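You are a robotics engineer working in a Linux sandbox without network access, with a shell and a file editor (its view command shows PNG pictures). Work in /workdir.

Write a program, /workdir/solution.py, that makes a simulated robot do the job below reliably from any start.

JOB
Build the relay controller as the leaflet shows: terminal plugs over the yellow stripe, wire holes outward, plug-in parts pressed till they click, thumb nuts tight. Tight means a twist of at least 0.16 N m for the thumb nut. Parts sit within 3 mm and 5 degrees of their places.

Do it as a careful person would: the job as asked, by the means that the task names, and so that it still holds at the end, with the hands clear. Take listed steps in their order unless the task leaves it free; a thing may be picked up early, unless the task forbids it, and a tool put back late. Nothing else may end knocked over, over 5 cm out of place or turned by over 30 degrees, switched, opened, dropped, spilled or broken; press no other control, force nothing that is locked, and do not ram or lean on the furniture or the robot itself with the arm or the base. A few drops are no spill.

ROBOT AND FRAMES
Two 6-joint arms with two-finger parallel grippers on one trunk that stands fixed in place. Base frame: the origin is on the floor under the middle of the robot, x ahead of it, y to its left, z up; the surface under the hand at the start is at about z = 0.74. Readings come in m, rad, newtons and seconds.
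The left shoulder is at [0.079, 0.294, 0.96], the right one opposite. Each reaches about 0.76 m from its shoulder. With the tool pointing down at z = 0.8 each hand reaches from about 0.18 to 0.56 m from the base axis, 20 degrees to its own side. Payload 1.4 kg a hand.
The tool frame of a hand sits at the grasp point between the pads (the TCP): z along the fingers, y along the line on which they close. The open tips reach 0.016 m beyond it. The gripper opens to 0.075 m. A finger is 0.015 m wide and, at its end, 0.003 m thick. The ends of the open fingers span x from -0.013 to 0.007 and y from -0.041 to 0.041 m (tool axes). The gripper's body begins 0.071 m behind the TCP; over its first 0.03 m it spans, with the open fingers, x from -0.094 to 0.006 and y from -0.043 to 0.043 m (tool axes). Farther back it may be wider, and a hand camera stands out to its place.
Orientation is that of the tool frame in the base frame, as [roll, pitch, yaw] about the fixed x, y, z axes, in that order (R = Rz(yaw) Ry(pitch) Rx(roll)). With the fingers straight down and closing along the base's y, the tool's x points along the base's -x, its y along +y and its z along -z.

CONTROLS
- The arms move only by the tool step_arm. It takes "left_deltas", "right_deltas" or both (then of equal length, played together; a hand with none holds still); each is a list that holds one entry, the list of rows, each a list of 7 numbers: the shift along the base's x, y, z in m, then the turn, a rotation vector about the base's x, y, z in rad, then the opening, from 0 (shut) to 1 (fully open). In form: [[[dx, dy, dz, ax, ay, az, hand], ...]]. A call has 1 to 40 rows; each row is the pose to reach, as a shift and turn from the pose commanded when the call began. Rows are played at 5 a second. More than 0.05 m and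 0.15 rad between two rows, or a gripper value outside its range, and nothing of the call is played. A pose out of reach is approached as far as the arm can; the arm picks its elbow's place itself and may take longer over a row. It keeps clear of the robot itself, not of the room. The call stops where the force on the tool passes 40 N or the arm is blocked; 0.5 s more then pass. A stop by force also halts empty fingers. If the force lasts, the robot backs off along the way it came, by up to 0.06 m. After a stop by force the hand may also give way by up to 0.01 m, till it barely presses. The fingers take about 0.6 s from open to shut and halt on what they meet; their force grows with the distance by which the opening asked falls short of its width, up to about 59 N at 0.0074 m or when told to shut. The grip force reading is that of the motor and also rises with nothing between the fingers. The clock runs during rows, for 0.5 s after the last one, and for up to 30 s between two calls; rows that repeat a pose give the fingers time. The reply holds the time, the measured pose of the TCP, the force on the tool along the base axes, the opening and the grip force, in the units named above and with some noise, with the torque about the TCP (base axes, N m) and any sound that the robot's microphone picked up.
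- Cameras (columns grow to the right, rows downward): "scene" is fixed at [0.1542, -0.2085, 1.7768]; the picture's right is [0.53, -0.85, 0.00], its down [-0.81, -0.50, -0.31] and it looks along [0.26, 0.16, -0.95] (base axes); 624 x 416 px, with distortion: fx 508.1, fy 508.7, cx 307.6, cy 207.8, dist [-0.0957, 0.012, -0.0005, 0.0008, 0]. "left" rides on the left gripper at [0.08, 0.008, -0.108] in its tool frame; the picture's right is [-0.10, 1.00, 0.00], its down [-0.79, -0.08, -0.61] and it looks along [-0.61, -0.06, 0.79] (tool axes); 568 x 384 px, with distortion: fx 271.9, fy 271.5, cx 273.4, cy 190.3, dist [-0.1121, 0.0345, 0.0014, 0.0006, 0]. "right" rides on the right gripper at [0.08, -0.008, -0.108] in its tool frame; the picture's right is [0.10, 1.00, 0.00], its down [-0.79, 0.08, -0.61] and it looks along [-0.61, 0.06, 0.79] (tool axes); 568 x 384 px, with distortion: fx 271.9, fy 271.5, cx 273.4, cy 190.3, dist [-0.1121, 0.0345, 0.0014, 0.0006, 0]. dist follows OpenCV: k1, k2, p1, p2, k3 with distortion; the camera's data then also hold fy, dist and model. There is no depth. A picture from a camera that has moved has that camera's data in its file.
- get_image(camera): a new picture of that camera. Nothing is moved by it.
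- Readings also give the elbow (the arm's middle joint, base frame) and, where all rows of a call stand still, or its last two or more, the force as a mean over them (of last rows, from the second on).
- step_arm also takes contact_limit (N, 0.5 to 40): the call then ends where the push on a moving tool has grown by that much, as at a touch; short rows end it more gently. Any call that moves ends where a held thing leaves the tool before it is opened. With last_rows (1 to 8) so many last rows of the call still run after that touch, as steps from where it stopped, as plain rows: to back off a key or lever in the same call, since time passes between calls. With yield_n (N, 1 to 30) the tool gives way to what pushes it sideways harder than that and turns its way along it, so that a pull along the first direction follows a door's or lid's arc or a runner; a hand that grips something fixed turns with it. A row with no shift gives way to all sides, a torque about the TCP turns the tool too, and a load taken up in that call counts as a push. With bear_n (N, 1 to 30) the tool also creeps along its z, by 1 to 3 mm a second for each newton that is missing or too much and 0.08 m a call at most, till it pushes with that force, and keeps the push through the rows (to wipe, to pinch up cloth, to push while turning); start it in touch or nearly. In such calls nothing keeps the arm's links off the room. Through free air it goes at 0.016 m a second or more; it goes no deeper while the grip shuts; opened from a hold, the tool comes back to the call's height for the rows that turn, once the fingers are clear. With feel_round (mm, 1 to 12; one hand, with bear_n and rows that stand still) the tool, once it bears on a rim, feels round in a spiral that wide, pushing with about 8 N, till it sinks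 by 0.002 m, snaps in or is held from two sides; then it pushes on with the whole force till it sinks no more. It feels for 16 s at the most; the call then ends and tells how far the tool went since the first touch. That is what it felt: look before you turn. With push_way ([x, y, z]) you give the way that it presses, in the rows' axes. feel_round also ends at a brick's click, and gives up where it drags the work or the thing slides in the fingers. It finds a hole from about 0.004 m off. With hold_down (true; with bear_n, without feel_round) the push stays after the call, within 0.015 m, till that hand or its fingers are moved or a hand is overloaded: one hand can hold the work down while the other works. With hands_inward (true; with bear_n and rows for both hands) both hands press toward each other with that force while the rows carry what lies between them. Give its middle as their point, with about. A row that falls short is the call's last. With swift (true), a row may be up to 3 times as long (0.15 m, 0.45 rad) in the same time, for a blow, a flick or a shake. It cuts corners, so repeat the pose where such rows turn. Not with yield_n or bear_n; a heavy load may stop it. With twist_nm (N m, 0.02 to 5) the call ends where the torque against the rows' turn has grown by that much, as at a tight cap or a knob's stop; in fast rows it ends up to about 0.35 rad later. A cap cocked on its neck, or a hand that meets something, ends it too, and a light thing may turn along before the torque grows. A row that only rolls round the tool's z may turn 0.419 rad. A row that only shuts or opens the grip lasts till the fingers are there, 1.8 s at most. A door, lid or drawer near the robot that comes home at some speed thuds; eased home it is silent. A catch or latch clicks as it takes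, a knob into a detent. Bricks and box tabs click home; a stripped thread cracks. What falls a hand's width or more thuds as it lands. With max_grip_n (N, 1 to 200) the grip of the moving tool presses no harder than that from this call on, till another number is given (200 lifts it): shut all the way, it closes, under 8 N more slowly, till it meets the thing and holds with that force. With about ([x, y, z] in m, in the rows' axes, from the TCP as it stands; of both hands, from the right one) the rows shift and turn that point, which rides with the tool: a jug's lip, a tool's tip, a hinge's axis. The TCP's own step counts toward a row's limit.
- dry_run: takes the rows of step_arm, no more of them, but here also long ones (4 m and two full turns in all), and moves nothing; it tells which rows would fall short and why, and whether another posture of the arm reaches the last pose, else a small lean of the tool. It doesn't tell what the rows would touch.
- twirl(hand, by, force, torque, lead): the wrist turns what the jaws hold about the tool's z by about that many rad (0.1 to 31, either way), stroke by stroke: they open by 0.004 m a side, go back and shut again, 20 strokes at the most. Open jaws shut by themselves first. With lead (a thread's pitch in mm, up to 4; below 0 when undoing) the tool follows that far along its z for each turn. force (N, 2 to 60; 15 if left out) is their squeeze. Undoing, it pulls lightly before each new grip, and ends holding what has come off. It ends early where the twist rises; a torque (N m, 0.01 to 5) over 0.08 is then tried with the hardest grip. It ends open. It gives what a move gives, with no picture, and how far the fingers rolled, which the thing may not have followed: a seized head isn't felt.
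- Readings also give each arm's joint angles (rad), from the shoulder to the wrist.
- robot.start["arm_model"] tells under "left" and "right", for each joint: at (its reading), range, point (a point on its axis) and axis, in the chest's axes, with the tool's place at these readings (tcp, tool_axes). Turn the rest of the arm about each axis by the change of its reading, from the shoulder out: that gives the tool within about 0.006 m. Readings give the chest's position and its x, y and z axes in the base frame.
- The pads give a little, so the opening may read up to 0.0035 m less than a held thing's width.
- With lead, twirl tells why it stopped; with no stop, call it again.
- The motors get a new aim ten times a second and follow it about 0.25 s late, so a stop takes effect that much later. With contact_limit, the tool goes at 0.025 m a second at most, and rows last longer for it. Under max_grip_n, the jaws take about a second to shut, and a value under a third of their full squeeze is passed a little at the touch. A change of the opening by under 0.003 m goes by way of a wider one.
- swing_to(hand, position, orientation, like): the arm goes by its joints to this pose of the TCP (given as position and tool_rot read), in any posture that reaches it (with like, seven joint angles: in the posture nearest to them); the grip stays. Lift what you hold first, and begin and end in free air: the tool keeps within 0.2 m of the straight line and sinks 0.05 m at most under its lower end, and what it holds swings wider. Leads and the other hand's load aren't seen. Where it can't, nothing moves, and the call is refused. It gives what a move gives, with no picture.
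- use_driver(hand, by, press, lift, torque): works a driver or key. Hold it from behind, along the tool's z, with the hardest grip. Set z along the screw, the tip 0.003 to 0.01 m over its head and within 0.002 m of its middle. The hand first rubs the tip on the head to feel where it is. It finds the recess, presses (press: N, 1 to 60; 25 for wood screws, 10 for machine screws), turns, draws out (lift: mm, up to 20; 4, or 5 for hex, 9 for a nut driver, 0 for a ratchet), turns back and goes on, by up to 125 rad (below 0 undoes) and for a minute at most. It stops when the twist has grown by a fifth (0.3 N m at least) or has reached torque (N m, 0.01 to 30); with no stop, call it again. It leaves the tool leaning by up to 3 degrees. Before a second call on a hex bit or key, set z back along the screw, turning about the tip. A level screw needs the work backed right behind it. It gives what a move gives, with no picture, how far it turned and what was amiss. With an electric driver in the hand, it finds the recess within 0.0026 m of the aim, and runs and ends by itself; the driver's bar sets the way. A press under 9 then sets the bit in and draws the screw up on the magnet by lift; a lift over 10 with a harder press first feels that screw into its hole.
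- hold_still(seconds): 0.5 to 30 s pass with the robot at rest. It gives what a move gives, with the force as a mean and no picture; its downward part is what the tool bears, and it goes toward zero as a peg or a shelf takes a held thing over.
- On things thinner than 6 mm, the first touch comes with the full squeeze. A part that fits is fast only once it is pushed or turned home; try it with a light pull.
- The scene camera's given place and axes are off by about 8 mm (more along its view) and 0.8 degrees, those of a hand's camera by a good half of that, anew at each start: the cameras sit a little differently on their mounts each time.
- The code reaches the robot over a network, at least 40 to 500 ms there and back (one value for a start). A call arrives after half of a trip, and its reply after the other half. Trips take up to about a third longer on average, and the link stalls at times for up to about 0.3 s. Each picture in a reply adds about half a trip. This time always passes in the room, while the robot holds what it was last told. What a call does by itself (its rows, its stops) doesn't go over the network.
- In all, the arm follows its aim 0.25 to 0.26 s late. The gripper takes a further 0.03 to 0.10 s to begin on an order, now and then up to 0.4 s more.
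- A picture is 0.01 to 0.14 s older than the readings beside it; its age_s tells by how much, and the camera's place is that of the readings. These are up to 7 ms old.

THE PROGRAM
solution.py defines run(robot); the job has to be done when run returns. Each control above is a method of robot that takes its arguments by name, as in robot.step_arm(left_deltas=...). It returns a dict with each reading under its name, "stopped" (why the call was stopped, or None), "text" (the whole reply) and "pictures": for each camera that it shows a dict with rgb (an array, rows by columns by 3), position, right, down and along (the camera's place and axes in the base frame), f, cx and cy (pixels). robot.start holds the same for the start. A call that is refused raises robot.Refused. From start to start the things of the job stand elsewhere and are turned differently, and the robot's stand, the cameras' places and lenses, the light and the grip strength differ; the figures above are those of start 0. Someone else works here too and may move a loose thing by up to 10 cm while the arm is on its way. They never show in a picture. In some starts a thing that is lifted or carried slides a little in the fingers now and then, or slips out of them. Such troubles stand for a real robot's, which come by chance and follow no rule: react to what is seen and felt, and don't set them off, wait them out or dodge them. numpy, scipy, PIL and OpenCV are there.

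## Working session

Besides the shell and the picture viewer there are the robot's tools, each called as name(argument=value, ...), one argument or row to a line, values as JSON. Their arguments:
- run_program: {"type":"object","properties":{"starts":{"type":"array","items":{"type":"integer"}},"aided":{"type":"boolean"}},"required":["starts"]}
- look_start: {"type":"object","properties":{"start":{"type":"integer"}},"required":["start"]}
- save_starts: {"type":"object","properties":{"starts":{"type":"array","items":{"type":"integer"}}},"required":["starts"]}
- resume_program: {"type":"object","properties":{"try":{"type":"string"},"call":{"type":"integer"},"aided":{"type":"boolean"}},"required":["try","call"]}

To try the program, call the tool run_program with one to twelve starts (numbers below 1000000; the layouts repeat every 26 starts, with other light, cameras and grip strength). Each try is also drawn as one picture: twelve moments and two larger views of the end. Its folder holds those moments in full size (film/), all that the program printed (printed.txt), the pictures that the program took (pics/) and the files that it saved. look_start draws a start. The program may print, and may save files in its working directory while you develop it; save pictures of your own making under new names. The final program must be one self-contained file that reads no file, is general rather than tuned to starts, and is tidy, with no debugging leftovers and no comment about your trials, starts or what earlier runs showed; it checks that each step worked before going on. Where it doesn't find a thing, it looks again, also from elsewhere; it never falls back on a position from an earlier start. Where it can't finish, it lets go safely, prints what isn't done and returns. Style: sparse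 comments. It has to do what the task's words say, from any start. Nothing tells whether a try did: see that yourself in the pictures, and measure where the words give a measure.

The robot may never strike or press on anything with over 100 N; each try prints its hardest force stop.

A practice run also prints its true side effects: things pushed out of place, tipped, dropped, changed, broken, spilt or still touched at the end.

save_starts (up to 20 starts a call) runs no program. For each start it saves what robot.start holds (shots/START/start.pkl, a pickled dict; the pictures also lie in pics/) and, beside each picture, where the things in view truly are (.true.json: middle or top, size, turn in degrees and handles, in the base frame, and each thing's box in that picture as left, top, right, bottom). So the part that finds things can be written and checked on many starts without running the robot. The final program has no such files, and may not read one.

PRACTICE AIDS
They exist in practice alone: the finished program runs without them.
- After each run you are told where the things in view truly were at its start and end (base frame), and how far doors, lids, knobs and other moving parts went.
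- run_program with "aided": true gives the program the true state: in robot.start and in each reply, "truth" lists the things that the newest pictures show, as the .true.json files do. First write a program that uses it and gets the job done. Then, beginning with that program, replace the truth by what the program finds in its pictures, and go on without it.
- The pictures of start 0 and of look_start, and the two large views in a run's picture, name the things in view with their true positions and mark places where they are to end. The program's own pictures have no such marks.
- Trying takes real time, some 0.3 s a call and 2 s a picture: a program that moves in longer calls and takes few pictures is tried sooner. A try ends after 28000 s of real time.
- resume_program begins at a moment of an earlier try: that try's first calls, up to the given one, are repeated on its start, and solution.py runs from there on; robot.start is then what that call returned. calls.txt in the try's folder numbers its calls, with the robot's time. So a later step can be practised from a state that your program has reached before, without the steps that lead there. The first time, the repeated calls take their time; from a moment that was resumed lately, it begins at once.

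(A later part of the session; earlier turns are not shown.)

```bash
cd /workdir && cat src/10_kin.py src/20_vision.py
```

```text
"""Assembles the relay controller with two soft-jointed arms, guided by the hand cameras."""
import copy
import itertools

import cv2
import numpy as np
from scipy import ndimage
from scipy.optimize import least_squares
from scipy.spatial.transform import Rotation

cv2.setNumThreads(1)

DEG = np.pi / 180
MM = 0.001
EX, EY, EZ = np.eye(3)
HANDS = ("left", "right")
SIDE = {"left": 1.0, "right": -1.0}


# ---------------------------------------------------------------- poses

def pose(R=None, p=None):
    T = np.eye(4)
    if R is not None:
        T[:3, :3] = R
    if p is not None:
        T[:3, 3] = p
    return T


def shift(x, y, z):
    return pose(p=(x, y, z))


def turn(axis, angle):
    """Turns about the x, y or z axis (0, 1, 2) for any array of angles."""
    angle = np.asarray(angle, float)
    T = np.zeros(angle.shape + (4, 4))
    i, j = (axis + 1) % 3, (axis + 2) % 3
    T[..., axis, axis] = T[..., 3, 3] = 1
    T[..., i, i] = T[..., j, j] = np.cos(angle)
    T[..., j, i] = np.sin(angle)
    T[..., i, j] = -np.sin(angle)
    return T


def inv(T):
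    out = np.zeros_like(T)
    out[..., :3, :3] = np.swapaxes(T[..., :3, :3], -1, -2)
    out[..., :3, 3] = -np.einsum("...ji,...j->...i", T[..., :3, :3], T[..., :3, 3])
    out[..., 3, 3] = 1
    return out


def apply(T, points):
    return np.asarray(points) @ T[:3, :3].T + T[:3, 3]


def rotation(vector):
    return cv2.Rodrigues(np.array(vector, float))[0]


def rotvec(R):
    return Rotation.from_matrix(R).as_rotvec()


def nudge(twist):
    return pose(rotation(twist[3:]), twist[:3])


def twist_of(T):
    return np.r_[T[:3, 3], rotvec(T[:3, :3])]


def offset_of(T, origin):
    """The shift and turn, in base axes, that lead from origin to T."""
    turned = rotvec(T[..., :3, :3] @ np.swapaxes(origin[..., :3, :3], -1, -2))
    return np.concatenate([T[..., :3, 3] - origin[..., :3, 3], turned], -1)


def moved_by(T, offset):
    return pose(rotation(offset[3:]) @ T[:3, :3], T[:3, 3] + offset[:3])


def raised(T, height):
    return shift(0, 0, height) @ T


def blend(A, B, share):
    R = rotation(share * rotvec(B[:3, :3] @ A[:3, :3].T)) @ A[:3, :3]
    return pose(R, A[:3, 3] + share * (B[:3, 3] - A[:3, 3]))


def norm(v):
    return np.linalg.norm(v, axis=-1)


def unit(v):
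    return v / (norm(v)[..., None] + 1e-12)


def wrap(angle, period=2 * np.pi):
    return (angle + period / 2) % period - period / 2


# ---------------------------------------------------------------- kinematics

LINKS = np.array([[0.02, 0, 0], [0, 0, 0.264], [0.245, 0, 0.06], [0.074, 0, 0], [0, 0, 0], [0.1663, 0, -0.044]])
JOINT_AXES = (2, 1, 1, 1, 2, 0)
FLANGE = pose([[0, 0, 1], [0, 1, 0], [-1, 0, 0]])
Q_LOW = np.array([-2.5, -1.53, -1.26, -1.535, -1.535, -2.059])
Q_HIGH = np.array([2.5, 2.05, 1.48, 1.535, 1.535, 2.059])


def shoulder(hand):
    return np.array([0.06, 0.3 * SIDE[hand], 0.96])


def joint_frames(hand, q):
    """The frames just behind each joint, then that of the tool."""
    q = np.asarray(q)
    T, frames = pose(p=shoulder(hand)), []
    for j in range(6):
        T = T @ turn(JOINT_AXES[j], q[..., j])
        frames.append(T)
        T = T @ pose(p=LINKS[j])
    return frames + [T @ FLANGE]


def forward(hand, q):
    return joint_frames(hand, q)[-1]


def inverse(hand, T):
    """Joint angles for tool poses; a pose too far away gives an elbow beyond its limit."""
    R = T[..., :3, :3] @ FLANGE[:3, :3].T
    wrist = T[..., :3, 3] - R @ LINKS[5] - shoulder(hand)
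    q1 = np.arctan2(wrist[..., 1], wrist[..., 0])
    R = turn(2, -q1)[..., :3, :3] @ R
    pitch = np.arctan2(-R[..., 2, 0], R[..., 0, 0])
    q5 = np.arcsin(np.clip(R[..., 1, 0], -1, 1))
    q6 = np.arctan2(-R[..., 1, 2], R[..., 1, 1])
    out = norm(wrist[..., :2]) - LINKS[0, 0] - LINKS[3, 0] * np.cos(pitch)
    up = wrist[..., 2] + LINKS[3, 0] * np.sin(pitch)
    a, b = norm(LINKS[1]), norm(LINKS[2])
    bend = np.arccos(np.clip((out ** 2 + up ** 2 - a * a - b * b) / (2 * a * b), -1, 1))
    q2 = np.arctan2(out, up) - np.arctan2(b * np.sin(bend), a + b * np.cos(bend))
    q3 = bend - np.arctan2(LINKS[2, 0], LINKS[2, 2])
    return np.stack([q1, q2, q3, pitch - q2 - q3, q5, q6], -1)


def joint_margin(q):
    return np.minimum(q - Q_LOW, Q_HIGH - q).min(-1)


def tool_pose(p, yaw=0.0, tilt=0.0):
    """Fingers down, tipped away from the camera by tilt, then turned by yaw."""
    return pose(p=p) @ turn(2, yaw) @ turn(1, np.pi - np.asarray(tilt))


# ---------------------------------------------------------------- colours

MAT_RGB = np.array([0.43, 0.59, 0.73], np.float32)
# Soft bounds of hue (degrees), saturation and value, once the picture is balanced on the mat.
COLOURS = {
    "mat": ((192, 199, 213, 219), (0.16, 0.27, 0.55, 0.68), (0.25, 0.42, 9, 10)),
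    "pale": (None, (-1, 0, 0.17, 0.3), (0.27, 0.42, 9, 10)),
    "white": (None, (-1, 0, 0.15, 0.3), (0.55, 0.72, 9, 10)),
    "dark": (None, (-1, 0, 0.5, 0.85), (-1, 0, 0.36, 0.55)),
    "red": ((-28, -15, 6, 12), (0.3, 0.45, 1, 2), (0.12, 0.22, 9, 10)),
    "orange": ((8, 14, 27, 33), (0.25, 0.42, 1, 2), (0.14, 0.25, 9, 10)),
    "amber": ((28, 34, 54, 66), (0.18, 0.34, 1, 2), (0.16, 0.28, 9, 10)),
    "green": ((85, 110, 160, 178), (0.1, 0.24, 1, 2), (0.08, 0.16, 9, 10)),
    "navy": ((211, 218, 240, 258), (0.3, 0.45, 1, 2), (0.1, 0.2, 9, 10)),
    "any": (None, (-2, -1, 2, 3), (-2, -1, 9, 10)),
}
COLOUR_NAMES = list(COLOURS)


def likeness(hsv, colour):
    hue, sat, val = COLOURS[colour]
    band = (0, 1, 1, 0)
    out = np.interp(hsv[..., 1], sat, band) * np.interp(hsv[..., 2], val, band)
    if hue:
        out *= np.interp(wrap(hsv[..., 0] - hue[1], 360) + hue[1], hue, band)
    return out


def to_hsv(rgb):
    flat = np.ascontiguousarray(rgb, np.float32).reshape(1, -1, 3)
    return cv2.cvtColor(flat, cv2.COLOR_RGB2HSV).reshape(rgb.shape) if flat.size else rgb


def likeness_each(hsv, colour_ids):
    out = np.zeros(hsv.shape[:-1])
    for c in np.unique(colour_ids):
        out[colour_ids == c] = likeness(hsv[colour_ids == c], COLOUR_NAMES[c])
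    return out


# ---------------------------------------------------------------- shapes

def box(xs, ys, zs, colour, outside="any", weight=1.0):
    """A block between bounds in mm; a single number stands for that far to both sides."""
    bounds = np.array([(-b, b) if np.isscalar(b) else sorted(b) for b in (xs, ys, zs)], float) * MM
    return dict(middle=bounds.mean(1), half=np.diff(bounds)[:, 0] / 2, axis=-1,
                colour=colour, outside=outside, weight=weight)


def rod(a, b, radius, span, colour, outside="any", weight=1.0, axis=2):
    bounds = [(a - radius, a + radius), (b - radius, b + radius)]
    bounds.insert(axis, span)
    return dict(box(*bounds, colour, outside, weight), axis=axis)


class Shape:
    """Blocks and rods with sample points along their edges; flat ones are markings."""

    def __init__(self, solids, spacing):
        self.middle, self.half, self.axis, self.weight = (
            np.array([s[key] for s in solids]) for key in ("middle", "half", "axis", "weight"))
        self.colour, self.outside = (
            np.array([COLOUR_NAMES.index(s[key]) for s in solids]) for key in ("colour", "outside"))
        self.thick = self.half.min(1) > 0
        self.low, self.high = (self.middle - self.half).min(0), (self.middle + self.half).max(0)
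        rows = [(i, *row) for i in range(len(solids)) if self.weight[i] > 0 for row in self.edge_rows(i, spacing * MM)]
        self.owner, self.at, self.along, self.side_a, self.side_b, self.curved = map(np.array, zip(*rows))

    def facing(self, i):
        k = np.argmin(self.half[i])
        return np.eye(3)[k] * (1 if k == 2 or self.middle[i, k] > 0 else -1)

    def edge_rows(self, i, spacing):
        half, axis, eye = self.half[i], self.axis[i], np.eye(3)

        def stations(k):
            n = max(1, round(2 * half[k] / spacing))
            return (2 * np.arange(n) + 1) / n - 1 if half[k] > 0 else []

        def ends(k):
            return (-1, 1) if half[k] > 0 else (self.facing(i)[k],)

        if axis < 0:
            for k in range(3):
                a, b = (k + 1) % 3, (k + 2) % 3
                for t, sa, sb in itertools.product(stations(k), ends(a), ends(b)):
                    yield t * eye[k] + sa * eye[a] + sb * eye[b], eye[k], sa * eye[a], sb * eye[b], 0
            return
        a, b = eye[(axis + 1) % 3], eye[(axis + 2) % 3]
        n = max(8, round(2 * np.pi * (half @ a) / spacing))
        for angle, end in itertools.product(np.arange(n) * 2 * np.pi / n, ends(axis)):
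            out = np.cos(angle) * a + np.sin(angle) * b
            yield out + end * eye[axis], np.cross(eye[axis], out), end * eye[axis], out, 0
        for t, side in itertools.product(stations(axis), (-1, 1)):
            yield t * eye[axis], eye[axis], a, a, side

    def entry(self, eye, rays, grow=0.0):
        """For each ray and solid, the share of the ray after which it enters; inf for a miss."""
        middle, half, axis = self.middle[self.thick], self.half[self.thick] + grow, self.axis[self.thick]
        origin, way = (eye - middle) / half, rays[:, None] / half + 1e-12
        t1, t2 = (-1 - origin) / way, (1 - origin) / way
        near, far = np.minimum(t1, t2).max(-1), np.maximum(t1, t2).min(-1)
        for i in np.flatnonzero(axis >= 0):
            o, w = np.delete(origin[i], axis[i]), np.delete(way[:, i], axis[i], 1)
            a, b = (w * w).sum(1), w @ o
            root = np.sqrt(np.maximum(b * b - a * (o @ o - 1), 0))
            near[:, i], far[:, i] = np.maximum(near[:, i], (-b - root) / a), np.minimum(far[:, i], (root - b) / a)
        return np.where((near < far) & (far > 0), near, np.inf)

    def hides(self, eye, points, grow=0.0):
        rays = points - eye
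        return self.entry(eye, rays, grow).min(1) < 1 - (0.0007 + 2 * grow) / norm(rays)

    def edges(self, eye):
        """The visible edge samples: solid, point, direction, outward side, whether on the solid's outline."""
        at, a, b = self.at.copy(), self.side_a.copy(), self.side_b.copy()
        middle, half = self.middle[self.owner], self.half[self.owner]
        c = self.curved != 0
        a[c] = b[c] = unit(np.cross(self.along[c], eye - middle[c])) * self.curved[c, None]
        at[c] += a[c]
        points = middle + at * half
        view = unit(eye - points)
        cos_a, cos_b = (a * view).sum(1), (b * view).sum(1)
        flat = ~self.thick[self.owner]
        face = np.where((np.abs(a) * half).sum(1) == 0, cos_a, cos_b)
        seen = np.where(flat, face > 0.2, c | (np.maximum(cos_a, cos_b) > 0.05))
        outline = flat | c | (np.minimum(cos_a, cos_b) <= 0)
        seen &= outline | (np.minimum(cos_a, cos_b) > 0.15)
        out = (a + b) * (half > 0)
        k = np.flatnonzero(seen)
        k = k[~self.hides(eye, points[k])]
        return self.owner[k], points[k], self.along[k], out[k], outline[k]


# ---------------------------------------------------------------- pictures

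class Shot:
    """A picture with its camera's pose; blocked marks the pixels that show the gripper."""

    def __init__(self, picture):
        self.raw = picture["rgb"]
        self.gain = np.full(3, 1 / 255, np.float32)
        self.focal = np.array([picture["f"], picture.get("fy", picture["f"])])
        self.centre = np.array([picture["cx"], picture["cy"]])
        self.dist = np.array(picture.get("dist", np.zeros(5)), float)
        axes = np.column_stack([picture["right"], picture["down"], picture["along"]])
        self.T = pose(Rotation.from_matrix(axes).as_matrix(), picture["position"])
        self.blocked = np.zeros(self.raw.shape[:2], bool)

    @property
    def eye(self):
        return self.T[:3, 3]

    def pixels(self, local):
        xy = local[..., :2] / np.maximum(local[..., 2:], 1e-3)
        r2 = np.minimum((xy ** 2).sum(-1, keepdims=True), 4)
        k1, k2, p1, p2, k3 = self.dist
        skew = 2 * xy * (xy @ [p2, p1])[..., None] + r2 * [p2, p1]
        return (xy * (1 + r2 * (k1 + r2 * (k2 + r2 * k3))) + np.clip(skew, -1, 1)) * self.focal + self.centre

    def project(self, points):
        return self.pixels(apply(inv(self.T), points))

    def rays(self, uv):
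        K = np.array([[self.focal[0], 0, self.centre[0]], [0, self.focal[1], self.centre[1]], [0, 0, 1]])
        xy = cv2.undistortPoints(np.reshape(uv, (-1, 1, 2)).astype(float), K, self.dist)[:, 0]
        return unit(np.c_[xy, np.ones(len(xy))]) @ self.T[:3, :3].T

    def on_level(self, uv, z):
        rays = self.rays(uv)
        return self.eye + rays * ((z - self.eye[2]) / np.minimum(rays[:, 2:], -1e-3))

    def shows(self, uv, border=3):
        h, w = self.blocked.shape
        u, v = np.rint(uv[..., 0]).astype(int), np.rint(uv[..., 1]).astype(int)
        inside = (u >= border) & (u < w - border) & (v >= border) & (v < h - border)
        return inside & ~self.blocked[v.clip(0, h - 1), u.clip(0, w - 1)]

    def colours(self, uv):
        grid = np.float32(uv).reshape(len(uv), -1, 2)
        found = cv2.remap(self.raw, grid, None, cv2.INTER_LINEAR, borderMode=cv2.BORDER_REPLICATE)
        return found.reshape(uv.shape[:-1] + (3,)) * self.gain

    def hsv(self):
        return to_hsv(cv2.GaussianBlur(self.raw, (0, 0), 0.6) * self.gain)

    def balance(self, points=None):
        """Scales the colours so that the mat gets its known colour; False if too little of it shows."""
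        if points is None:
            rgb = self.raw[::4, ::4].reshape(-1, 3).astype(np.float32)
        else:
            uv = self.project(points)
            rgb = (self.colours(uv) / self.gain)[self.shows(uv)]
        hue, sat, val = to_hsv(rgb).T
        blue = (abs(hue - 208) < 22) & (sat > 0.22) & (sat < 0.65) & (val > 50)
        if blue.sum() < 25:
            return False
        self.gain = MAT_RGB / np.median(rgb[blue], 0)
        return True


class Matches:
    """Edge samples of a shape, each paired with the edge that the picture shows across it."""

    def __init__(self, shot, shape, T, reach, others=()):
        self.shot = shot
        owner, points, along, out, outline = shape.edges(apply(inv(T), shot.eye))
        world = apply(T, points)
        uv = shot.project(world)
        tangent = unit(shot.project(world + 1e-4 * along @ T[:3, :3].T) - uv)
        normal = tangent[:, ::-1] * [1, -1]
        normal *= np.sign(((shot.project(world + 1e-4 * out @ T[:3, :3].T) - uv) * normal).sum(1))[:, None]
        keep = shot.shows(uv)
        for other, T_other in others:
            back = inv(T_other)
            keep[keep] = ~other.hides(apply(back, shot.eye), apply(back, world[keep]), 0.0007)
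        self.owner, self.points, self.normal, self.outline, uv, tangent = (
            a[keep] for a in (owner, points, normal, outline, uv, tangent))
        self.worth = shape.weight[self.owner] * np.where(self.outline, 1, 0.5)
        self.target, self.weight = uv, np.zeros(len(uv))
        if len(uv):
            self.search(shape, uv, tangent, reach)

    def search(self, shape, uv, tangent, reach):
        steps = np.arange(-np.ceil(reach) - 3, np.ceil(reach) + 4)
        line = uv[:, None] + steps[:, None] * self.normal[:, None]
        rgb = sum(self.shot.colours(line + t * tangent[:, None]) for t in (-1, 0, 1)) / 3
        slope = norm(rgb[:, 2:] - rgb[:, :-2])
        before, here, after = slope[:, 1:-3], slope[:, 2:-2], slope[:, 3:-1]
        hsv = to_hsv(rgb)
        inner = likeness_each(hsv, shape.colour[self.owner])
        outer = likeness_each(hsv, np.where(self.outline, shape.outside[self.owner], shape.colour[self.owner]))
        fit = np.maximum(inner[:, 1:-5], inner[:, 2:-4]) * np.maximum(outer[:, 5:-1], outer[:, 6:])
        fit *= 1 - 0.5 * inner[:, 6:] * self.outline[:, None]
        contrast = here / (0.15 + rgb[:, 3:-3].max(-1))
        quality = fit * contrast ** 2 / (contrast ** 2 + 0.01) * (here >= before) * (here > after)
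        quality *= self.shot.shows(line[:, 3:-3])
        best = np.argmax(quality * np.exp(-0.7 * (steps[3:-3] / reach) ** 2), 1)
        k = np.arange(len(uv)), best
        offset = steps[3:-3][best] + 0.5 * (after[k] - before[k]) / np.maximum(2 * here[k] - after[k] - before[k], 1e-6)
        self.weight = np.where(quality[k] > 0.1, np.minimum(1.5 * quality[k], 1), 0) * self.worth
        self.target = uv + np.where(self.weight > 0, offset, 0)[:, None] * self.normal

    def misses(self, T, camera=None):
        local = apply(inv(self.shot.T if camera is None else camera) @ T, self.points)
        return ((self.shot.pixels(local) - self.target) * self.normal).sum(1)

    def slopes(self, T, about, camera=None):
        """How the misses grow as the shape shifts and turns about a point, in base axes."""
        back = inv(self.shot.T if camera is None else camera)
        world = apply(T, self.points)
        local = apply(back, world)
        moved = self.shot.pixels(local[:, None] + 1e-5 * back[:3, :3].T) - self.shot.pixels(local)[:, None]
        grad = (moved * self.normal[:, None]).sum(-1) / 1e-5
        return np.c_[grad, np.cross(world - about, grad)]

    def support(self, T, camera=None):
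        return (self.weight * np.exp(-0.5 * self.misses(T, camera) ** 2)).sum()


def robust(misses, scale):
    return 1 / (1 + (misses / scale) ** 2) ** 2


def spread(shifts, turns):
    return np.diag(np.r_[np.broadcast_to(shifts, 3), np.broadcast_to(turns, 3)] ** 2)


def fit_camera(shots, scenery, reaches, doubt, others=()):
    """Fits the pose that these pictures share to shapes at known poses.

    Gives the pose, the information that the pictures hold on it, and the share of the edges found."""
    start = camera = shots[0].T
    prior = np.linalg.inv(doubt)
    for reach in reaches:
        found = [(Matches(shot_at(shot, camera), shape, T, reach, [*others, *(o for o in scenery if o[1] is not T)]), T)
                 for shape, T in scenery for shot in shots]
        for _ in range(3):
            J = -np.vstack([m.slopes(T, camera[:3, 3], camera) for m, T in found])
            misses = np.concatenate([m.misses(T, camera) for m, T in found])
            w = np.concatenate([m.weight for m, _ in found]) * robust(misses, 0.5 + 0.35 * reach)
            info = J.T @ (J * w[:, None])
            pull = J.T @ (w * misses) + prior @ offset_of(camera, start)
            camera = moved_by(camera, -np.linalg.solve(info + prior, pull))
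    matched = sum(m.support(T, camera) for m, T in found)
    return camera, info, matched / (sum(m.worth.sum() for m, _ in found) + 5)


def shot_at(shot, camera):
    view = copy.copy(shot)
    view.T = camera
    return view
```

```bash
cd /workdir && cat src/30_models.py src/35_calib.py dev/lib.py dev/fix.py dev/log.py dev/util.py
```

```text
# ---------------------------------------------------------------- the kit
# All places are in the mat's frame: origin under the middle of the base plate, x away from the yellow stripe.
# A part's own frame has these axes once it is fitted, and its origin in the middle of its underside.

CORNERS = list(itertools.product((1, -1), (1, -1)))
TABLE_Z = -8 * MM
PLATE_Z = 5.6 * MM
STUD_TOP = 67.7 * MM
STUDS = [np.array([52.5 * a, 80 * b]) * MM for a, b in CORNERS]


def around(middle, half):
    return middle - half, middle + half


def level(z):
    return z, z


def fixture_solids():
    solids = [box((-94.3, 203.5), 387.5, (-8, 0), "mat", "pale", 0.3),
              box(73.3, 104.3, (0, 5.6), "pale", "mat", 0.5),
              box((-73.5, -64.1), 60, level(5.6), "amber"),
              box((188, 199), 55, level(0), "amber", weight=0.5)]
    for a, b in CORNERS:
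        solids += [box(around(25 * a, 6.9), around(97 * b, 1.9), level(5.6), "dark", "pale"),
                   rod(52.5 * a, 80 * b, 2.2, (5.6, 67.7), "any", weight=0.3),
                   box((73.6 * a, 82.5 * a), (75.2 * b, 113.5 * b), (0, 5), "dark"),
                   box((50.2 * a, 82.5 * a), (105 * b, 113.5 * b), (0, 5), "dark")]
    solids += [box((-69.6, 39.7), around(y, 3.85), (0, 7.8), "dark", "mat") for y in (195, 295, -195, -295)]
    return solids


FIXTURE = Shape(fixture_solids(), 6)
MAT_POINTS = np.array([(x, y, 0) for x in range(-85, 200, 15) for y in range(-375, 380, 15)
                       if x > 90 or abs(y) > 120]) * MM


# ---------------------------------------------------------------- the gripper

# The outline that the hand's camera sees of a finger, in mm in the tool frame, y counted from its pad.
FINGER_OUTLINE = np.array([[7.3, 21.34, -46.35], [7.29, 7.34, -12.91], [7.06, 2.53, 14.69], [6.39, 0.05, 14.67],
                           [-4.11, 0.14, 15.15], [-16.57, 0.11, 1.28], [-48.42, 2.29, -33.78]]) * MM
FINGER_HULLS = [np.array(hull) * MM for hull in (
    [[7, 0, 15], [7, 2.5, 15], [-4, 0, 15], [-4, 2.5, 15], [7.3, 0, -13], [7.3, 7.4, -13], [-29, 0, -13], [-29, 7.4, -13]],
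    [[7.3, 0, -13], [7.3, 7.4, -13], [-29, 0, -13], [-29, 7.4, -13], [7.3, 24, -52], [7.3, 24, -71], [7.3, 1, -71],
     [-65, 2, -52], [-65, 24, -52], [-80, 2, -71], [-80, 24, -71]])]
PALM_HULL = np.array(list(itertools.product((-94, 7), (-58, 58), (-63, -100)))) * MM
FULL_OPENING = 0.075


class Fingers:
    """The outline of both fingers at one opening, for matching like a Shape."""

    def __init__(self, width):
        self.weight = np.ones(1)
        self.colour, self.outside = (np.array([COLOUR_NAMES.index(c)]) for c in ("dark", "any"))
        rows = []
        for a, b, n in zip(FINGER_OUTLINE, FINGER_OUTLINE[1:], (16, 12, 2, 2, 4, 24)):
            along = unit(b - a)
            for t, side in itertools.product((np.arange(n) + 0.5) / n, (1, -1)):
                rows.append(np.array([a + t * (b - a) + EY * width / 2, along, np.cross(along, EZ - EX)]) * [1, side, 1])
        self.rows = np.array(rows)

    def edges(self, eye):
        n = len(self.rows)
        return np.zeros(n, int), *self.rows.transpose(1, 0, 2), np.ones(n, bool)


def gripper_mask(shot, mount, width):
    hulls = [(hull + EY * width / 2) * [1, side, 1] for hull in FINGER_HULLS for side in (1, -1)] + [PALM_HULL]
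    mask = np.zeros(shot.blocked.shape, np.uint8)
    for hull in hulls:
        uv = shot.pixels(apply(inv(mount), (hull[:, None] + hull).reshape(-1, 3) / 2))
        cv2.fillConvexPoly(mask, cv2.convexHull(np.int32(np.rint(uv))), 1)
    return cv2.dilate(mask, np.ones((5, 5), np.uint8)) > 0


# ---------------------------------------------------------------- calibration

def match_mat(shot, guess, reach, turns):
    """The mat's pose, near the guess, that best explains the blue in a picture, and how well it does."""
    cell = 0.005
    xs, ys = np.arange(-0.15, 0.26, cell), np.arange(-0.44, 0.44, cell)
    X, Y = np.meshgrid(xs, ys, indexing="ij")
    pattern = np.where((X > -0.094) & (X < 0.204) & (abs(Y) < 0.388) & ((abs(X) > 0.075) | (abs(Y) > 0.106)), 1, -1)
    n = round(reach / cell)
    X, Y = np.meshgrid(*(a[0] + cell * np.arange(-n, len(a) + n) for a in (xs, ys)), indexing="ij")
    best = (-np.inf, guess)
    for angle in turns:
        T = guess @ turn(2, angle)
        uv = shot.project(apply(T, np.stack([X, Y, 0 * X], -1)))
        hsv = to_hsv(shot.colours(uv))
        evidence = (likeness(hsv, "mat") - 0.5 * likeness(hsv, "pale")) * shot.shows(uv)
        score = cv2.matchTemplate(np.float32(evidence), np.float32(pattern), cv2.TM_CCORR) / pattern.size
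        i, j = np.unravel_index(score.argmax(), score.shape)
        if score[i, j] > best[0]:
            best = (score[i, j], T @ shift((i - n) * cell, (j - n) * cell, 0))
    return best[1], best[0]


def gravity_torques(hand, q):
    frames = joint_frames(hand, q)
    places = [f[..., :3, 3] for f in frames]
    weights = [(1, 14.4, (places[1] + places[2]) / 2), (2, 9.6, (places[2] + places[3]) / 2),
               (3, 4.6, (places[3] + places[4]) / 2 + 0.03 * frames[3][..., :3, 2]),
               (5, 10.8, places[5] + 0.064 * frames[5][..., :3, 0])]
    torques = np.zeros(np.shape(q))
    for j in range(1, 5):
        arm = sum(w * (p - places[j]) for k, w, p in weights if k >= j)
        axis = frames[j][..., :3, JOINT_AXES[j]]
        torques[..., j] = arm[..., 0] * axis[..., 1] - arm[..., 1] * axis[..., 0]
    return torques


class Calibration:
    """Where the tool truly is, in the mat's frame, for given motor angles; learnt from the hand's pictures.

    The unknowns are the errors of the arm's foot and of its tool, the joints' offsets and their sag."""

    PRIOR = np.r_[np.zeros(18), 0, 0.001, 0, 0.008, 0.008, 0]
    DOUBT = np.r_[0.02, 0.02, 0.006, 0.015, 0.015, 0.03, [0.002] * 3, [0.006] * 3, [0.03] * 6,
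                  1e-6, 0.002, 0.003, 0.006, 0.006, 1e-6]
    PLAY = np.array([2.2, 1.2, 1.2, 1.5, 1.5, 1.5]) * 1e-3

    def __init__(self, hand, site):
        self.hand, self.site = hand, site
        self.x, self.doubt = self.PRIOR.copy(), np.diag(self.DOUBT ** 2)
        self.records = []

    def foot(self, x):
        at = pose(p=shoulder(self.hand))
        return inv(self.site) @ at @ nudge(x[:6]) @ inv(at)

    def bend(self, x, torques):
        return x[12:18] + x[18:] * torques + 0.0015 * np.tanh(torques / 0.05)

    def tool(self, q, x=None, torques=None):
        x = self.x if x is None else x
        torques = gravity_torques(self.hand, q) if torques is None else torques
        return self.foot(x) @ forward(self.hand, q + self.bend(x, torques)) @ nudge(x[6:12])

    def joints(self, T):
        q = inverse(self.hand, inv(self.foot(self.x)) @ T @ inv(nudge(self.x[6:12])))
        return q - self.bend(self.x, gravity_torques(self.hand, q))

    def slopes(self, q):
        torques = gravity_torques(self.hand, q)
        T = self.tool(q, self.x, torques)
        return T, np.stack([offset_of(self.tool(q, self.x + step, torques), T) for step in 1e-6 * np.eye(24)], -1) / 1e-6

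    def joint_slopes(self, q):
        return offset_of(self.tool(q + 1e-6 * np.eye(6)), self.tool(q)).T / 1e-6

    def scatter(self, q):
        J = self.joint_slopes(q) * self.PLAY
        return J @ J.T + spread(0.0002, 0.0005)

    def doubt_at(self, q):
        J = self.slopes(q)[1]
        return J @ self.doubt @ J.T + self.scatter(q)

    def learn(self, q, T, info):
        """Takes in a measured tool pose, unless a posture like it is on record."""
        if any(abs(q - known).max() < 0.12 for known, _, _ in self.records):
            return
        weight = np.linalg.solve(np.eye(6) + info @ self.scatter(q), info)
        self.records = self.records[-79:] + [(q, T, weight)]
        qs, poses, weights = map(np.array, zip(*self.records))
        prior = np.diag(self.DOUBT ** -2.0)
        for _ in range(3 if len(qs) < 6 else 1):
            predicted, J = self.slopes(qs)
            miss = offset_of(predicted, poses)
            strain = np.einsum("ni,nij,nj->n", miss, weights, miss) * (len(qs) >= 6)
            JW = np.einsum("nip,nij,n->pnj", J, weights, 1 / (1 + strain / 40)).reshape(24, -1)
            self.doubt = np.linalg.inv(JW @ J.reshape(-1, 24) + prior)
            self.x = self.x - self.doubt @ (JW @ miss.ravel() + prior @ (self.x - self.PRIOR))


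def lever(arm):
    """Maps a shift and turn about one point to the same about a point this far from it."""
    A = np.eye(6)
    A[:3, 3:] = np.cross(np.eye(3), arm).T
    return A


class HandCamera:
    def __init__(self, calibration, mount):
        self.calibration, self.nominal, self.mount = calibration, mount, mount

    def find_mount(self, pictures):
        """Finds how the camera sits on the hand from pictures of the open fingers."""
        shots = [shot_at(Shot(picture), self.nominal) for picture in pictures]
        for shot in shots:
            shot.balance()
        fingers = [(Fingers(FULL_OPENING), np.eye(4))]
        starts = [self.nominal @ nudge(np.r_[step, 0, 0, 0]) for step in 0.005 * np.r_[[0 * EX], np.eye(3), -np.eye(3)]]
        fits = [fit_camera([shot_at(s, start) for s in shots], fingers, (24, 12, 6, 3), spread(0.006, 0.004))
                for start in starts]
        rough = pose(self.nominal[:3, :3], max(fits, key=lambda fit: fit[2])[0][:3, 3])
        self.mount, _, share = fit_camera([shot_at(s, rough) for s in shots], fingers, (5, 3, 2, 1.5), spread(0.01, 0.008))
        return share

    def locate(self, picture, q, width, scenery, others):
        """The picture as a Shot whose pose is fitted to the scenery in it."""
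        calibration, shot = self.calibration, Shot(picture)
        tool = calibration.tool(q)
        shot.T = tool @ self.mount
        shot.blocked = gripper_mask(shot, self.mount, width)
        if not shot.balance(MAT_POINTS):
            shot.gain = getattr(self, "gain", shot.gain)
        self.gain = shot.gain
        to_camera = lever(shot.eye - tool[:3, 3])
        doubt = to_camera @ calibration.doubt_at(q) @ to_camera.T
        blur = shot.focal[0] * np.sqrt(np.trace(doubt[:3, :3]) / 0.2 ** 2 + np.trace(doubt[3:, 3:]))
        reaches = [r for r in (30, 18, 10, 6) if r < 2.2 * blur] + [4, 2]
        predicted = shot.T
        if not calibration.records:
            shot.T = inv(match_mat(shot, np.eye(4), 0.08, np.arange(-8, 9, 2) * DEG)[0]) @ shot.T
        camera, info, shot.share = fit_camera([shot], scenery, reaches, 2 * doubt, others)
        if shot.share > 0.35:
            shot.T = camera
            calibration.learn(q, camera @ inv(self.mount), to_camera.T @ info @ to_camera)
        else:
            shot.T = predicted
        shot.tool = shot.T @ inv(self.mount)
        return shot

import glob
for _f in sorted(glob.glob('/workdir/src/*.py')): exec(compile(open(_f).read(),_f,'exec'))
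_s=open('/workdir/dev/fix.py').read().split('\n',1)[1]; exec(_s)
def replay(run):
    L=load(run); st=L[0][2]
    sc=Shot(dict(st['pictures']['scene'],rgb=cv2.imread(f'{run}/pics/000_scene.png')[:,:,::-1].copy())); sc.balance()
    site,score=match_mat(sc,shift(.38,0,.748),0.25,np.arange(-10,11,2)*DEG)
    cams={h:HandCamera(Calibration(h,site),inv(rd(st,h))@Shot(dict(st['pictures'][h],rgb=sc.raw)).T) for h in HANDS}
    for h in HANDS: cams[h].find_mount([dict(st['pictures'][h],rgb=cv2.imread(f'{run}/pics/000_{h}.png')[:,:,::-1].copy())])
    S=[]; thing=None
    for n,kw,r in L:
        if n=='note':
            if kw=='thing': thing=r
        elif 'left_position' in r: last=r
        elif n=='get_image' and kw['camera']!='scene':
            h=kw['camera']; q=(jq(last,h)+inverse(h,rd(last,h)))/2; pred=cams[h].calibration.tool(q)
            s=cams[h].locate(dict(r['pictures'][h],rgb=rgb(run,r)),q,last[h+'_grip_width'],[(FIXTURE,np.eye(4))],[]); s.thing=thing; s.hand=h; s.file=r['file']; thing=None; s.innov=offset_of(s.tool,pred); S.append(s)
    return site,cams,S
exec(open('src/10_kin.py').read()); exec(open('src/20_vision.py').read())
from dev.util import *
def rd(r,h): return pose(Rotation.from_euler('xyz', r[h+'_tool_rot']).as_matrix(), r[h+'_position'])
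def jq(r,h):
    a=np.array(r[h+'_joint angles']);S=SIDE[h]
    return np.array([-S*a[0],a[1],a[3]-np.pi/2,a[4],S*(a[5]-np.pi/2),-S*a[6]])
G=dict(mx0=-95,mx1=200,my=385,px=75,py=105,pz=3,sx0=-74,sx1=-65,sy=60,ly=97,lx=25,lw=2.5,ll=7,stx=52.5,sty=80,stz=66,sr=2.5,
 bx=82,by=113,bix=76,biy=106,blx=50,bly=75,bz=6,rx0=-70,rx1=40,rw=4,rz=8,r1=190,r2=290,r3=-200,r4=-300,kx0=184,kx1=197,ky=55)
def fixture(g):
    g=type('g',(),g); z=(g.pz,g.pz)
    S=[box((g.mx0,g.mx1),g.my,(-8,0),'mat','pale',0.3),box(g.px,g.py,(0,g.pz),'pale','mat',0.5),box((g.sx0,g.sx1),g.sy,z,'amber'),box((g.kx0,g.kx1),g.ky,(0,0),'amber')]
    for a,b in itertools.product((-1,1),(-1,1)):
        S+=[box((a*g.lx-g.ll,a*g.lx+g.ll),(b*g.ly-g.lw,b*g.ly+g.lw),z,'dark','pale'),rod(a*g.stx,b*g.sty,g.sr,(g.pz,g.stz),'any',weight=0.3),
            box((a*g.bix,a*g.bx),(b*g.bly,b*g.by),(0,g.bz),'dark'),box((a*g.blx,a*g.bx),(b*g.biy,b*g.by),(0,g.bz),'dark')]
    for y in (g.r1,g.r2,g.r3,g.r4): S.append(box((g.rx0,g.rx1),(y-g.rw,y+g.rw),(0,g.rz),'dark','mat'))
    return S
def draw(shot,items,sc=2,crop=None):
    im=cv2.resize(np.clip(shot.raw*shot.gain*255,0,255).astype(np.uint8)[:,:,::-1],None,fx=sc,fy=sc,interpolation=cv2.INTER_CUBIC)
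    for shape,T in items:
        m=Matches(shot,shape,T,2); uv=shot.project(apply(T,m.points)); e=m.misses(T)
        for p,w,ee in zip(uv,m.weight,e): cv2.circle(im,tuple(np.int32(((p+.5)*sc-.5)*16)),16,(0,255,0) if w>0 and abs(ee)<1 else (255,0,255),-1,cv2.LINE_AA,4)
    return im
def shots(run):
    L=load(run); out=[]; cmd={}
    for n,kw,r in L:
        if n=='note':
            if kw=='cmd': cmd[r[0]]=r[1]
        elif 'left_position' in r: last=r
        elif n=='get_image' and kw['camera']!='scene':
            h=kw['camera']; s=Shot(dict(r['pictures'][h],rgb=rgb(run,r))); s.hand=h; s.tool=rd(last,h); s.jq=jq(last,h); s.given=s.T; s.width=last[h+'_grip_width']; s.file=r['file']; s.cmd=cmd.get(h); s.reply=last
            s.balance(); out.append(s)
    for h in HANDS:
        op=[s for s in out if s.hand==h and s.width>0.07]
        if not op: continue
        v=np.percentile([(s.raw*s.gain).max(-1) for s in op[:40]],80,axis=0)<0.45
        v=cv2.dilate(v.astype(np.uint8),np.ones((9,9)))>0
        for s in out:
            if s.hand==h:
                s.blocked=v.copy()
                if s.width<0.07: s.blocked[145:,170:400]=True
    return out
def bundle(fn,g,fixed,views,reaches,spacing=4,prior=0.3,others=()):
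    """views: [shot,T] with T (shape pose) refined per view"""
    g=dict(g); free=[k for k in g if k not in fixed]
    for reach in reaches:
        sol=fn(g); sh=Shape(sol,spacing)
        D=[]
        for k in free:
            s2=fn(dict(g,**{k:g[k]+1e-3})); D.append([(np.array([s['middle'] for s in s2])-sh.middle)*1e3,(np.array([s['half'] for s in s2])-sh.half)*1e3])
        D=np.array(D); H=np.eye(len(free))*prior; b=np.zeros(len(free)); keep=[]; tot=[0,0,0]
        for v in views:
            s,T=v[:2]; m=Matches(s,sh,T,reach,v[2] if len(v)>2 else ()); e=m.misses(T); w=m.weight*robust(e,0.5+0.35*reach); Jc=m.slopes(T,T[:3,3])
            dP=D[:,0][:,m.owner]+D[:,1][:,m.owner]*((m.points-sh.middle[m.owner])/(sh.half[m.owner]+1e-12))
            Jg=np.einsum('pni,ni->np',dP@T[:3,:3].T,Jc[:,:3])
            Hc=np.linalg.inv(Jc.T@(Jc*w[:,None])+np.diag([1e4]*3+[1e2]*3)); X=Jg.T@(Jc*w[:,None]); bc=Jc.T@(w*e)
            H+=Jg.T@(Jg*w[:,None])-X@Hc@X.T; b+=Jg.T@(w*e)-X@Hc@bc; keep.append((Hc,X,bc)); tot[0]+=m.support(T); tot[1]+=m.worth.sum(); tot[2]+=np.median(abs(e[w>0])) if (w>0).any() else 0
        d=-np.linalg.solve(H,b)
        for k,x in zip(free,d): g[k]+=x
        for v,(Hc,X,bc) in zip(views,keep): v[1]=moved_by(v[1],-Hc@(bc+X.T@d))
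    sd=np.sqrt(np.diag(np.linalg.inv(H)))
    print('share %.2f med %.2f'%(tot[0]/tot[1],tot[2]/len(views)),', '.join(f'{k}={g[k]:.2f}'+(f'(±{x:.1f})' if x>0.15 else '') for k,x in zip(free,sd)))
    return g
G=dict(mx0=-94.3,mx1=203.5,my=387.5,px=73.3,py=104.3,pz=5.6,sx0=-73.5,sx1=-64.1,sy=60,ly=97,lx=25,lw=1.9,ll=6.9,stx=52.5,sty=80,stz=67.7,sr=2.2,
 bx=82.5,by=113.5,bix=73.6,biy=105,blx=50.2,bly=75.2,bz=5,rx0=-69.6,rx1=39.7,rw=3.85,rz=7.8,r1=195.1,r2=295.1,r3=-195.1,r4=-295.1,kx0=188,kx1=199,ky=55)
def grav(h,q):
    Fr=joint_frames(h,q); P=[f[...,:3,3] for f in Fr]
    # masses: upper arm, forearm, wrist, wrist2, hand
    com=[(1,(P[1]+P[2])/2,1.47),(2,(P[2]+P[3])/2,0.98),(3,(P[3]+P[4])/2+0.03*Fr[3][...,:3,2],0.47),(4,P[4]+0.035*Fr[4][...,:3,0],0.4),(5,P[5]+0.08*Fr[5][...,:3,0],0.7)]
    t=np.zeros(q.shape)
    for j in range(6):
        for k,c,m in com:
            if k>=j: t[...,j]+=(np.cross(c-P[j],[0,0,-9.81*m])*Fr[j][...,:3,JOINT_AXES[j]]).sum(-1)
    return t
def things(run):
    L=load(run); S={s.file:s for s in shots(run)}; out={}
    for i,(n,kw,r) in enumerate(L):
        if n=='note' and kw=='thing': out.setdefault((r['name'],r['tilt']),(r,[]))[1].append(S[L[i+1][2]['file']])
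    return out,list(S.values())
def tile(ims,cols):
    H=max(i.shape[0] for i in ims);W=max(i.shape[1] for i in ims); M=np.zeros(((len(ims)+cols-1)//cols*H,cols*W,3),np.uint8)
    for k,i in enumerate(ims): M[k//cols*H:k//cols*H+i.shape[0],k%cols*W:k%cols*W+i.shape[1]]=i
    return M
def crop(im,uv,r,sc=1):
    return cv2.getRectSubPix(im,(int(2*r*sc),int(2*r*sc)),(float(round(uv[0]*sc))-.5,float(round(uv[1]*sc))-.5))


# ---- development logger
import pickle as _pk, time as _tm, os as _os


class _Log:
    def __init__(self, robot):
        self._r = robot; self.start = robot.start; self.Refused = robot.Refused
        self._f = open('log.pkl', 'wb'); self._dump('start', {}, robot.start); self.n = 0; self.last = robot.start; self.t0 = _tm.time(); self.wall = 0
        self.pic = None

    def _dump(self, name, kw, r):
        r = dict(r); r['pictures'] = {c: {k: v for k, v in p.items() if k != 'rgb'} for c, p in r.get('pictures', {}).items()}
        if name == 'get_image':
            fs = sorted((f for f in _os.listdir('pics') if f.endswith(kw['camera'] + '.png')), key=lambda f: int(f.split('_')[0]))
            self.pic = r['file'] = fs[-1] if fs else None
        _pk.dump((name, kw, r), self._f); self._f.flush()

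    def note(self, tag, data):
        _pk.dump(('note', tag, data), self._f); self._f.flush()

    def __getattr__(self, name):
        fn = getattr(self._r, name)

        def call(**kw):
            t = _tm.time(); r = fn(**kw); self.wall += _tm.time() - t; self.n += 1; self.last = r
            self._dump(name, kw, r)
            return r
        return call


_run = run


def run(robot):
    r = _Log(robot)
    print('wall start', _tm.strftime('%H:%M:%S'))
    try:
        _run(r)
    finally:
        print('wall total %.0f in calls %.0f cpu %.0f' % (_tm.time() - r.t0, r.wall, _tm.process_time()))
import pickle,sys,glob,os,json
import numpy as np, cv2
np.set_printoptions(precision=4,suppress=True,linewidth=170)
def load(run):
    out=[]
    with open(f'{run}/log.pkl','rb') as f:
        while True:
            try: out.append(pickle.load(f))
            except Exception: break
    return out
def rgb(run,r): return cv2.imread(f'{run}/pics/{r["file"]}')[:,:,::-1].copy()
```

```bash
cd /workdir && cat t2.py && cat dev/e0.py && cat dev/e2.py && cat mont.py && ls runs
```

```text
exec(open('dev/lib.py').read())
import time
for st in range(26):
    d=pickle.load(open(f'shots/{st}/start.pkl','rb')); sc=Shot(d['pictures']['scene']); sc.balance()
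    site,score=match_mat(sc,shift(.38,0,.748),0.25,np.arange(-10,11,2)*DEG); sh=[]
    for h in HANDS:
        c=HandCamera(Calibration(h,site),inv(rd(d,h))@Shot(d['pictures'][h]).T); sh.append(c.find_mount([d['pictures'][h]]))
        s=c.locate(d['pictures'][h],jq(d,h),.075,[(FIXTURE,np.eye(4))],[]); sh.append(s.share)
    print(st,site[:2,3],round(rotvec(site[:3,:3])[2]/DEG),'%.2f'%score,np.round(sh,2),end=' | ' if st%2==0 else '\n')
out={}
for st in (0,1,6,7,18):
    t=time.time(); site,cams,S=replay(f'runs/005_start{st}'); out[st]=(site,S)
    print(st,(time.time()-t)/len(S),' '.join('%d/%.0f'%(100*s.share,1e3*norm(s.innov[:3])) for s in S))
    for h in HANDS: print('   ',np.round(1e3*cams[h].calibration.x).astype(int))
pickle.dump(out,open('v/S.pkl','wb'))

class A:
    def __init__(s, robot, h):
        s.r, s.h = robot, h; s.cmd = s.read(robot.start); s.g = 1.0
    def read(s, r):
        return pose(Rotation.from_euler('xyz', r[s.h+'_tool_rot']).as_matrix(), r[s.h+'_position'])
    def go(s, T, g=None, extra=0):
        if g is not None: s.g = g
        q0, q1 = inverse(s.h, s.cmd), inverse(s.h, T)
        for n in range(1, 40):
            Ts = forward(s.h, q0+(q1-q0)*np.linspace(0, 1, n+1)[:, None])
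            rows = np.c_[Ts[:, :3, 3]-s.cmd[:3, 3], rotvec(Ts[:, :3, :3]@s.cmd[:3, :3].T)]
            d = np.diff(rows, axis=0)
            if norm(d[:, :3]).max() < 0.048 and norm(d[:, 3:]).max() < 0.145: break
        else:
            s.go(forward(s.h, (q0+q1)/2)); return s.go(T)
        rows = [[*map(float, w), s.g] for w in rows[1:]]
        rows += [rows[-1]]*extra
        r = s.r.step_arm(**{s.h+'_deltas': [rows]}); s.cmd = T
        s.r.note('cmd', (s.h, T))
        if r['stopped'] or 'reach' in r['text']: print('!!', r['text'])
        return r

import os
def play(a, qs, **kw):
    Ts = forward(a.h, np.array(qs)); rows = [[*map(float, w), a.g] for w in offset_of(Ts, a.cmd)]
    r = a.r.step_arm(**{a.h+'_deltas': [rows]}, **kw); a.cmd = Ts[-1]; a.r.note('cmd', (a.h, a.cmd)); return r

def run(robot):
    st = int(os.getcwd().split('start')[-1])
    rng = np.random.default_rng(1)
    arms = {h: A(robot, h) for h in HANDS}
    park = {h: tool_pose([0.27, 0.45*SIDE[h], 0.98], 0.3*SIDE[h]) for h in HANDS}
    for h in HANDS: arms[h].go(park[h])
    if st in (26, 52, 78, 104):
        h = 'left' if st != 104 else 'right'; a = arms[h]
        T = tool_pose([0.36, 0.06*SIDE[h], 0.87], -0.5*SIDE[h]); q = inverse(h, T)
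        a.go(raised(T, 0.06)); a.go(T)
        if st == 26:
            for i in range(4): robot.note('tag', 'still'); play(a, [q]*5)
            for j in range(6):
                for d in list(range(2, 32, 2))+list(range(28, -12, -2)):
                    robot.note('tag', f'ramp{j}'); play(a, [q+np.eye(6)[j]*d*1e-3])
        else:
            f = np.array([6, 14, 12, 8, 7, 7])*1e-3
            pats = dict(none=[0], slow=None, d1=[2, -1.6, 1.3, -1.1, 0.9, -0.7, 0.5, -0.3, 0], d2=[1.6, 1.6, -1.3, -1.3, 1.1, 1.1, -0.9, -0.9, 0.7, 0.7, -0.5, -0.5, 0],
                        d3=list(np.linspace(2.2, 0.4, 19)*(-1)**np.arange(19))+[0], side=[-2.5, -2.5, -2, -1, 0, 0.5, 1], side2=[-3, -3, -3, 1])
            for name, p in pats.items():
                for i in range(14):
                    T2 = moved_by(T, np.r_[rng.uniform(-0.008, 0.008, 3), rng.uniform(-0.02, 0.02, 3)]); q2 = inverse(h, T2)
                    robot.note('tag', name); robot.note('goal', q2)
                    if p is None: play(a, [inverse(h, raised(T2, z)) for z in np.r_[0.03, 0.03, np.linspace(0.03, 0, 9)]])
                    else: play(a, [q2+f*k for k in p])
                    robot.get_image(camera=h)
        return
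    seen = {}
    def note(r):
        for t in r['truth']: seen[t['name'], round(t['centre'][0], 2), round(t['centre'][1], 2)] = t
    note(robot.start); note(robot.get_image(camera='scene'))
    for h in HANDS:
        a = arms[h]; S = SIDE[h]
        for p, y, t in (([0.38, 0.3, 0.93], 0, -10), ([0.40, 0.1, 0.93], -90, -10), ([0.33, 0.1, 0.92], 0, -12), ([0.33, 0.1, 0.9], -40, 10), ([0.42, 0.2, 0.93], 60, -10), ([0.5, 0.3, 0.88], 0, 0)):
            a.go(tool_pose(np.multiply(p, [1, S, 1]), y*S*DEG, t*DEG)); note(robot.get_image(camera=h))
        done = set()
        for t in list(seen.values()):
            c = np.array(t['centre']); key = (t['name'], t['tilt'] > 45)
            if c[1]*S < 0 or (key in done): continue
            big = t['size'][0] > 0.1; az = np.arctan2(*(c-shoulder(h))[1::-1]); views = []
            for y, ti in ((-100, 0), (-70, 22), (-35, -20), (0, 25), (0, 0), (35, -20), (70, 22), (100, 0)):
                T = tool_pose([c[0], c[1], 0.85 if big else 0.822], az+y*DEG, ti*DEG)
                T[:3, 3] += rotation([0, 0, az+y*DEG])@[(0.01 if big else -0.02)-ti*0.0012, 0, 0]
                if joint_margin(inverse(h, T)) > 0.05 and not (abs(T[1, 3]+0.03) < 0.17 and T[0, 3] < 0.49): views.append(T)
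            if len(views) < 5: continue
            done.add(key); print(key, c, len(views))
            for T in views:
                if T is views[0] and joint_margin(inverse(h, raised(T, 0.06))) > 0.02: a.go(raised(T, 0.06))
                a.go(T); robot.note('thing', t); robot.get_image(camera=h)
            if joint_margin(inverse(h, raised(T, 0.06))) > 0.02: a.go(raised(T, 0.06))
        a.go(park[h])
    if st in (0, 130):
        for h, o in (HANDS, HANDS[::-1]):
            S = SIDE[h]
            for q6 in (1, -1):
                T = forward(h, np.array([-0.75*S, 0.45, 0.85, -0.9, 0, q6*np.pi/2])); print(T[:3, 3])
                arms[h].go(raised(T, 0.08)); arms[h].go(T, 0.0); robot.get_image(camera=h); robot.note('other', h)
                for y in (-10, 40, 90):
                    V = tool_pose([0, 0, 0], y*S*DEG, 5*DEG)
                    V[:3, 3] = apply(T, [-0.01, 0, -0.02])-V[:3, :3]@(np.array([0.08, 0, -0.108])+0.21*np.array([-0.25, 0, 0.968]))
                    print(joint_margin(inverse(o, V)), V[:3, 3])
                    if joint_margin(inverse(o, V)) > 0.02: arms[o].go(V); robot.get_image(camera=o)
                robot.get_image(camera='scene')
                arms[o].go(park[o]); arms[h].go(raised(T, 0.08))
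            arms[h].go(park[h], 1.0)
import sys,cv2,numpy as np
# usage: mont.py out scale cols file[:x0,y0,x1,y1]...
out,sc,cols=sys.argv[1],float(sys.argv[2]),int(sys.argv[3])
ims=[]
for a in sys.argv[4:]:
    f,_,c=a.partition(':'); im=cv2.imread(f)
    if c:
        x0,y0,x1,y1=map(int,c.split(',')); im=im[y0:y1,x0:x1]
    im=cv2.resize(im,None,fx=sc,fy=sc,interpolation=cv2.INTER_CUBIC if sc>1 else cv2.INTER_AREA)
    cv2.putText(im,f.split('/')[-1][:-4],(3,14),0,0.45,(0,255,255),1)
    ims.append(im)
H=max(i.shape[0] for i in ims);W=max(i.shape[1] for i in ims)
rows=(len(ims)+cols-1)//cols
M=np.zeros((rows*H,cols*W,3),np.uint8)
for k,i in enumerate(ims): M[k//cols*H:k//cols*H+i.shape[0],k%cols*W:k%cols*W+i.shape[1]]=i
cv2.imwrite(out,M)
003_start0
004_start0
004_start26
004_start52
004_start78
005_start0
005_start1
005_start104
005_start18
005_start26
005_start52
005_start6
005_start7
```

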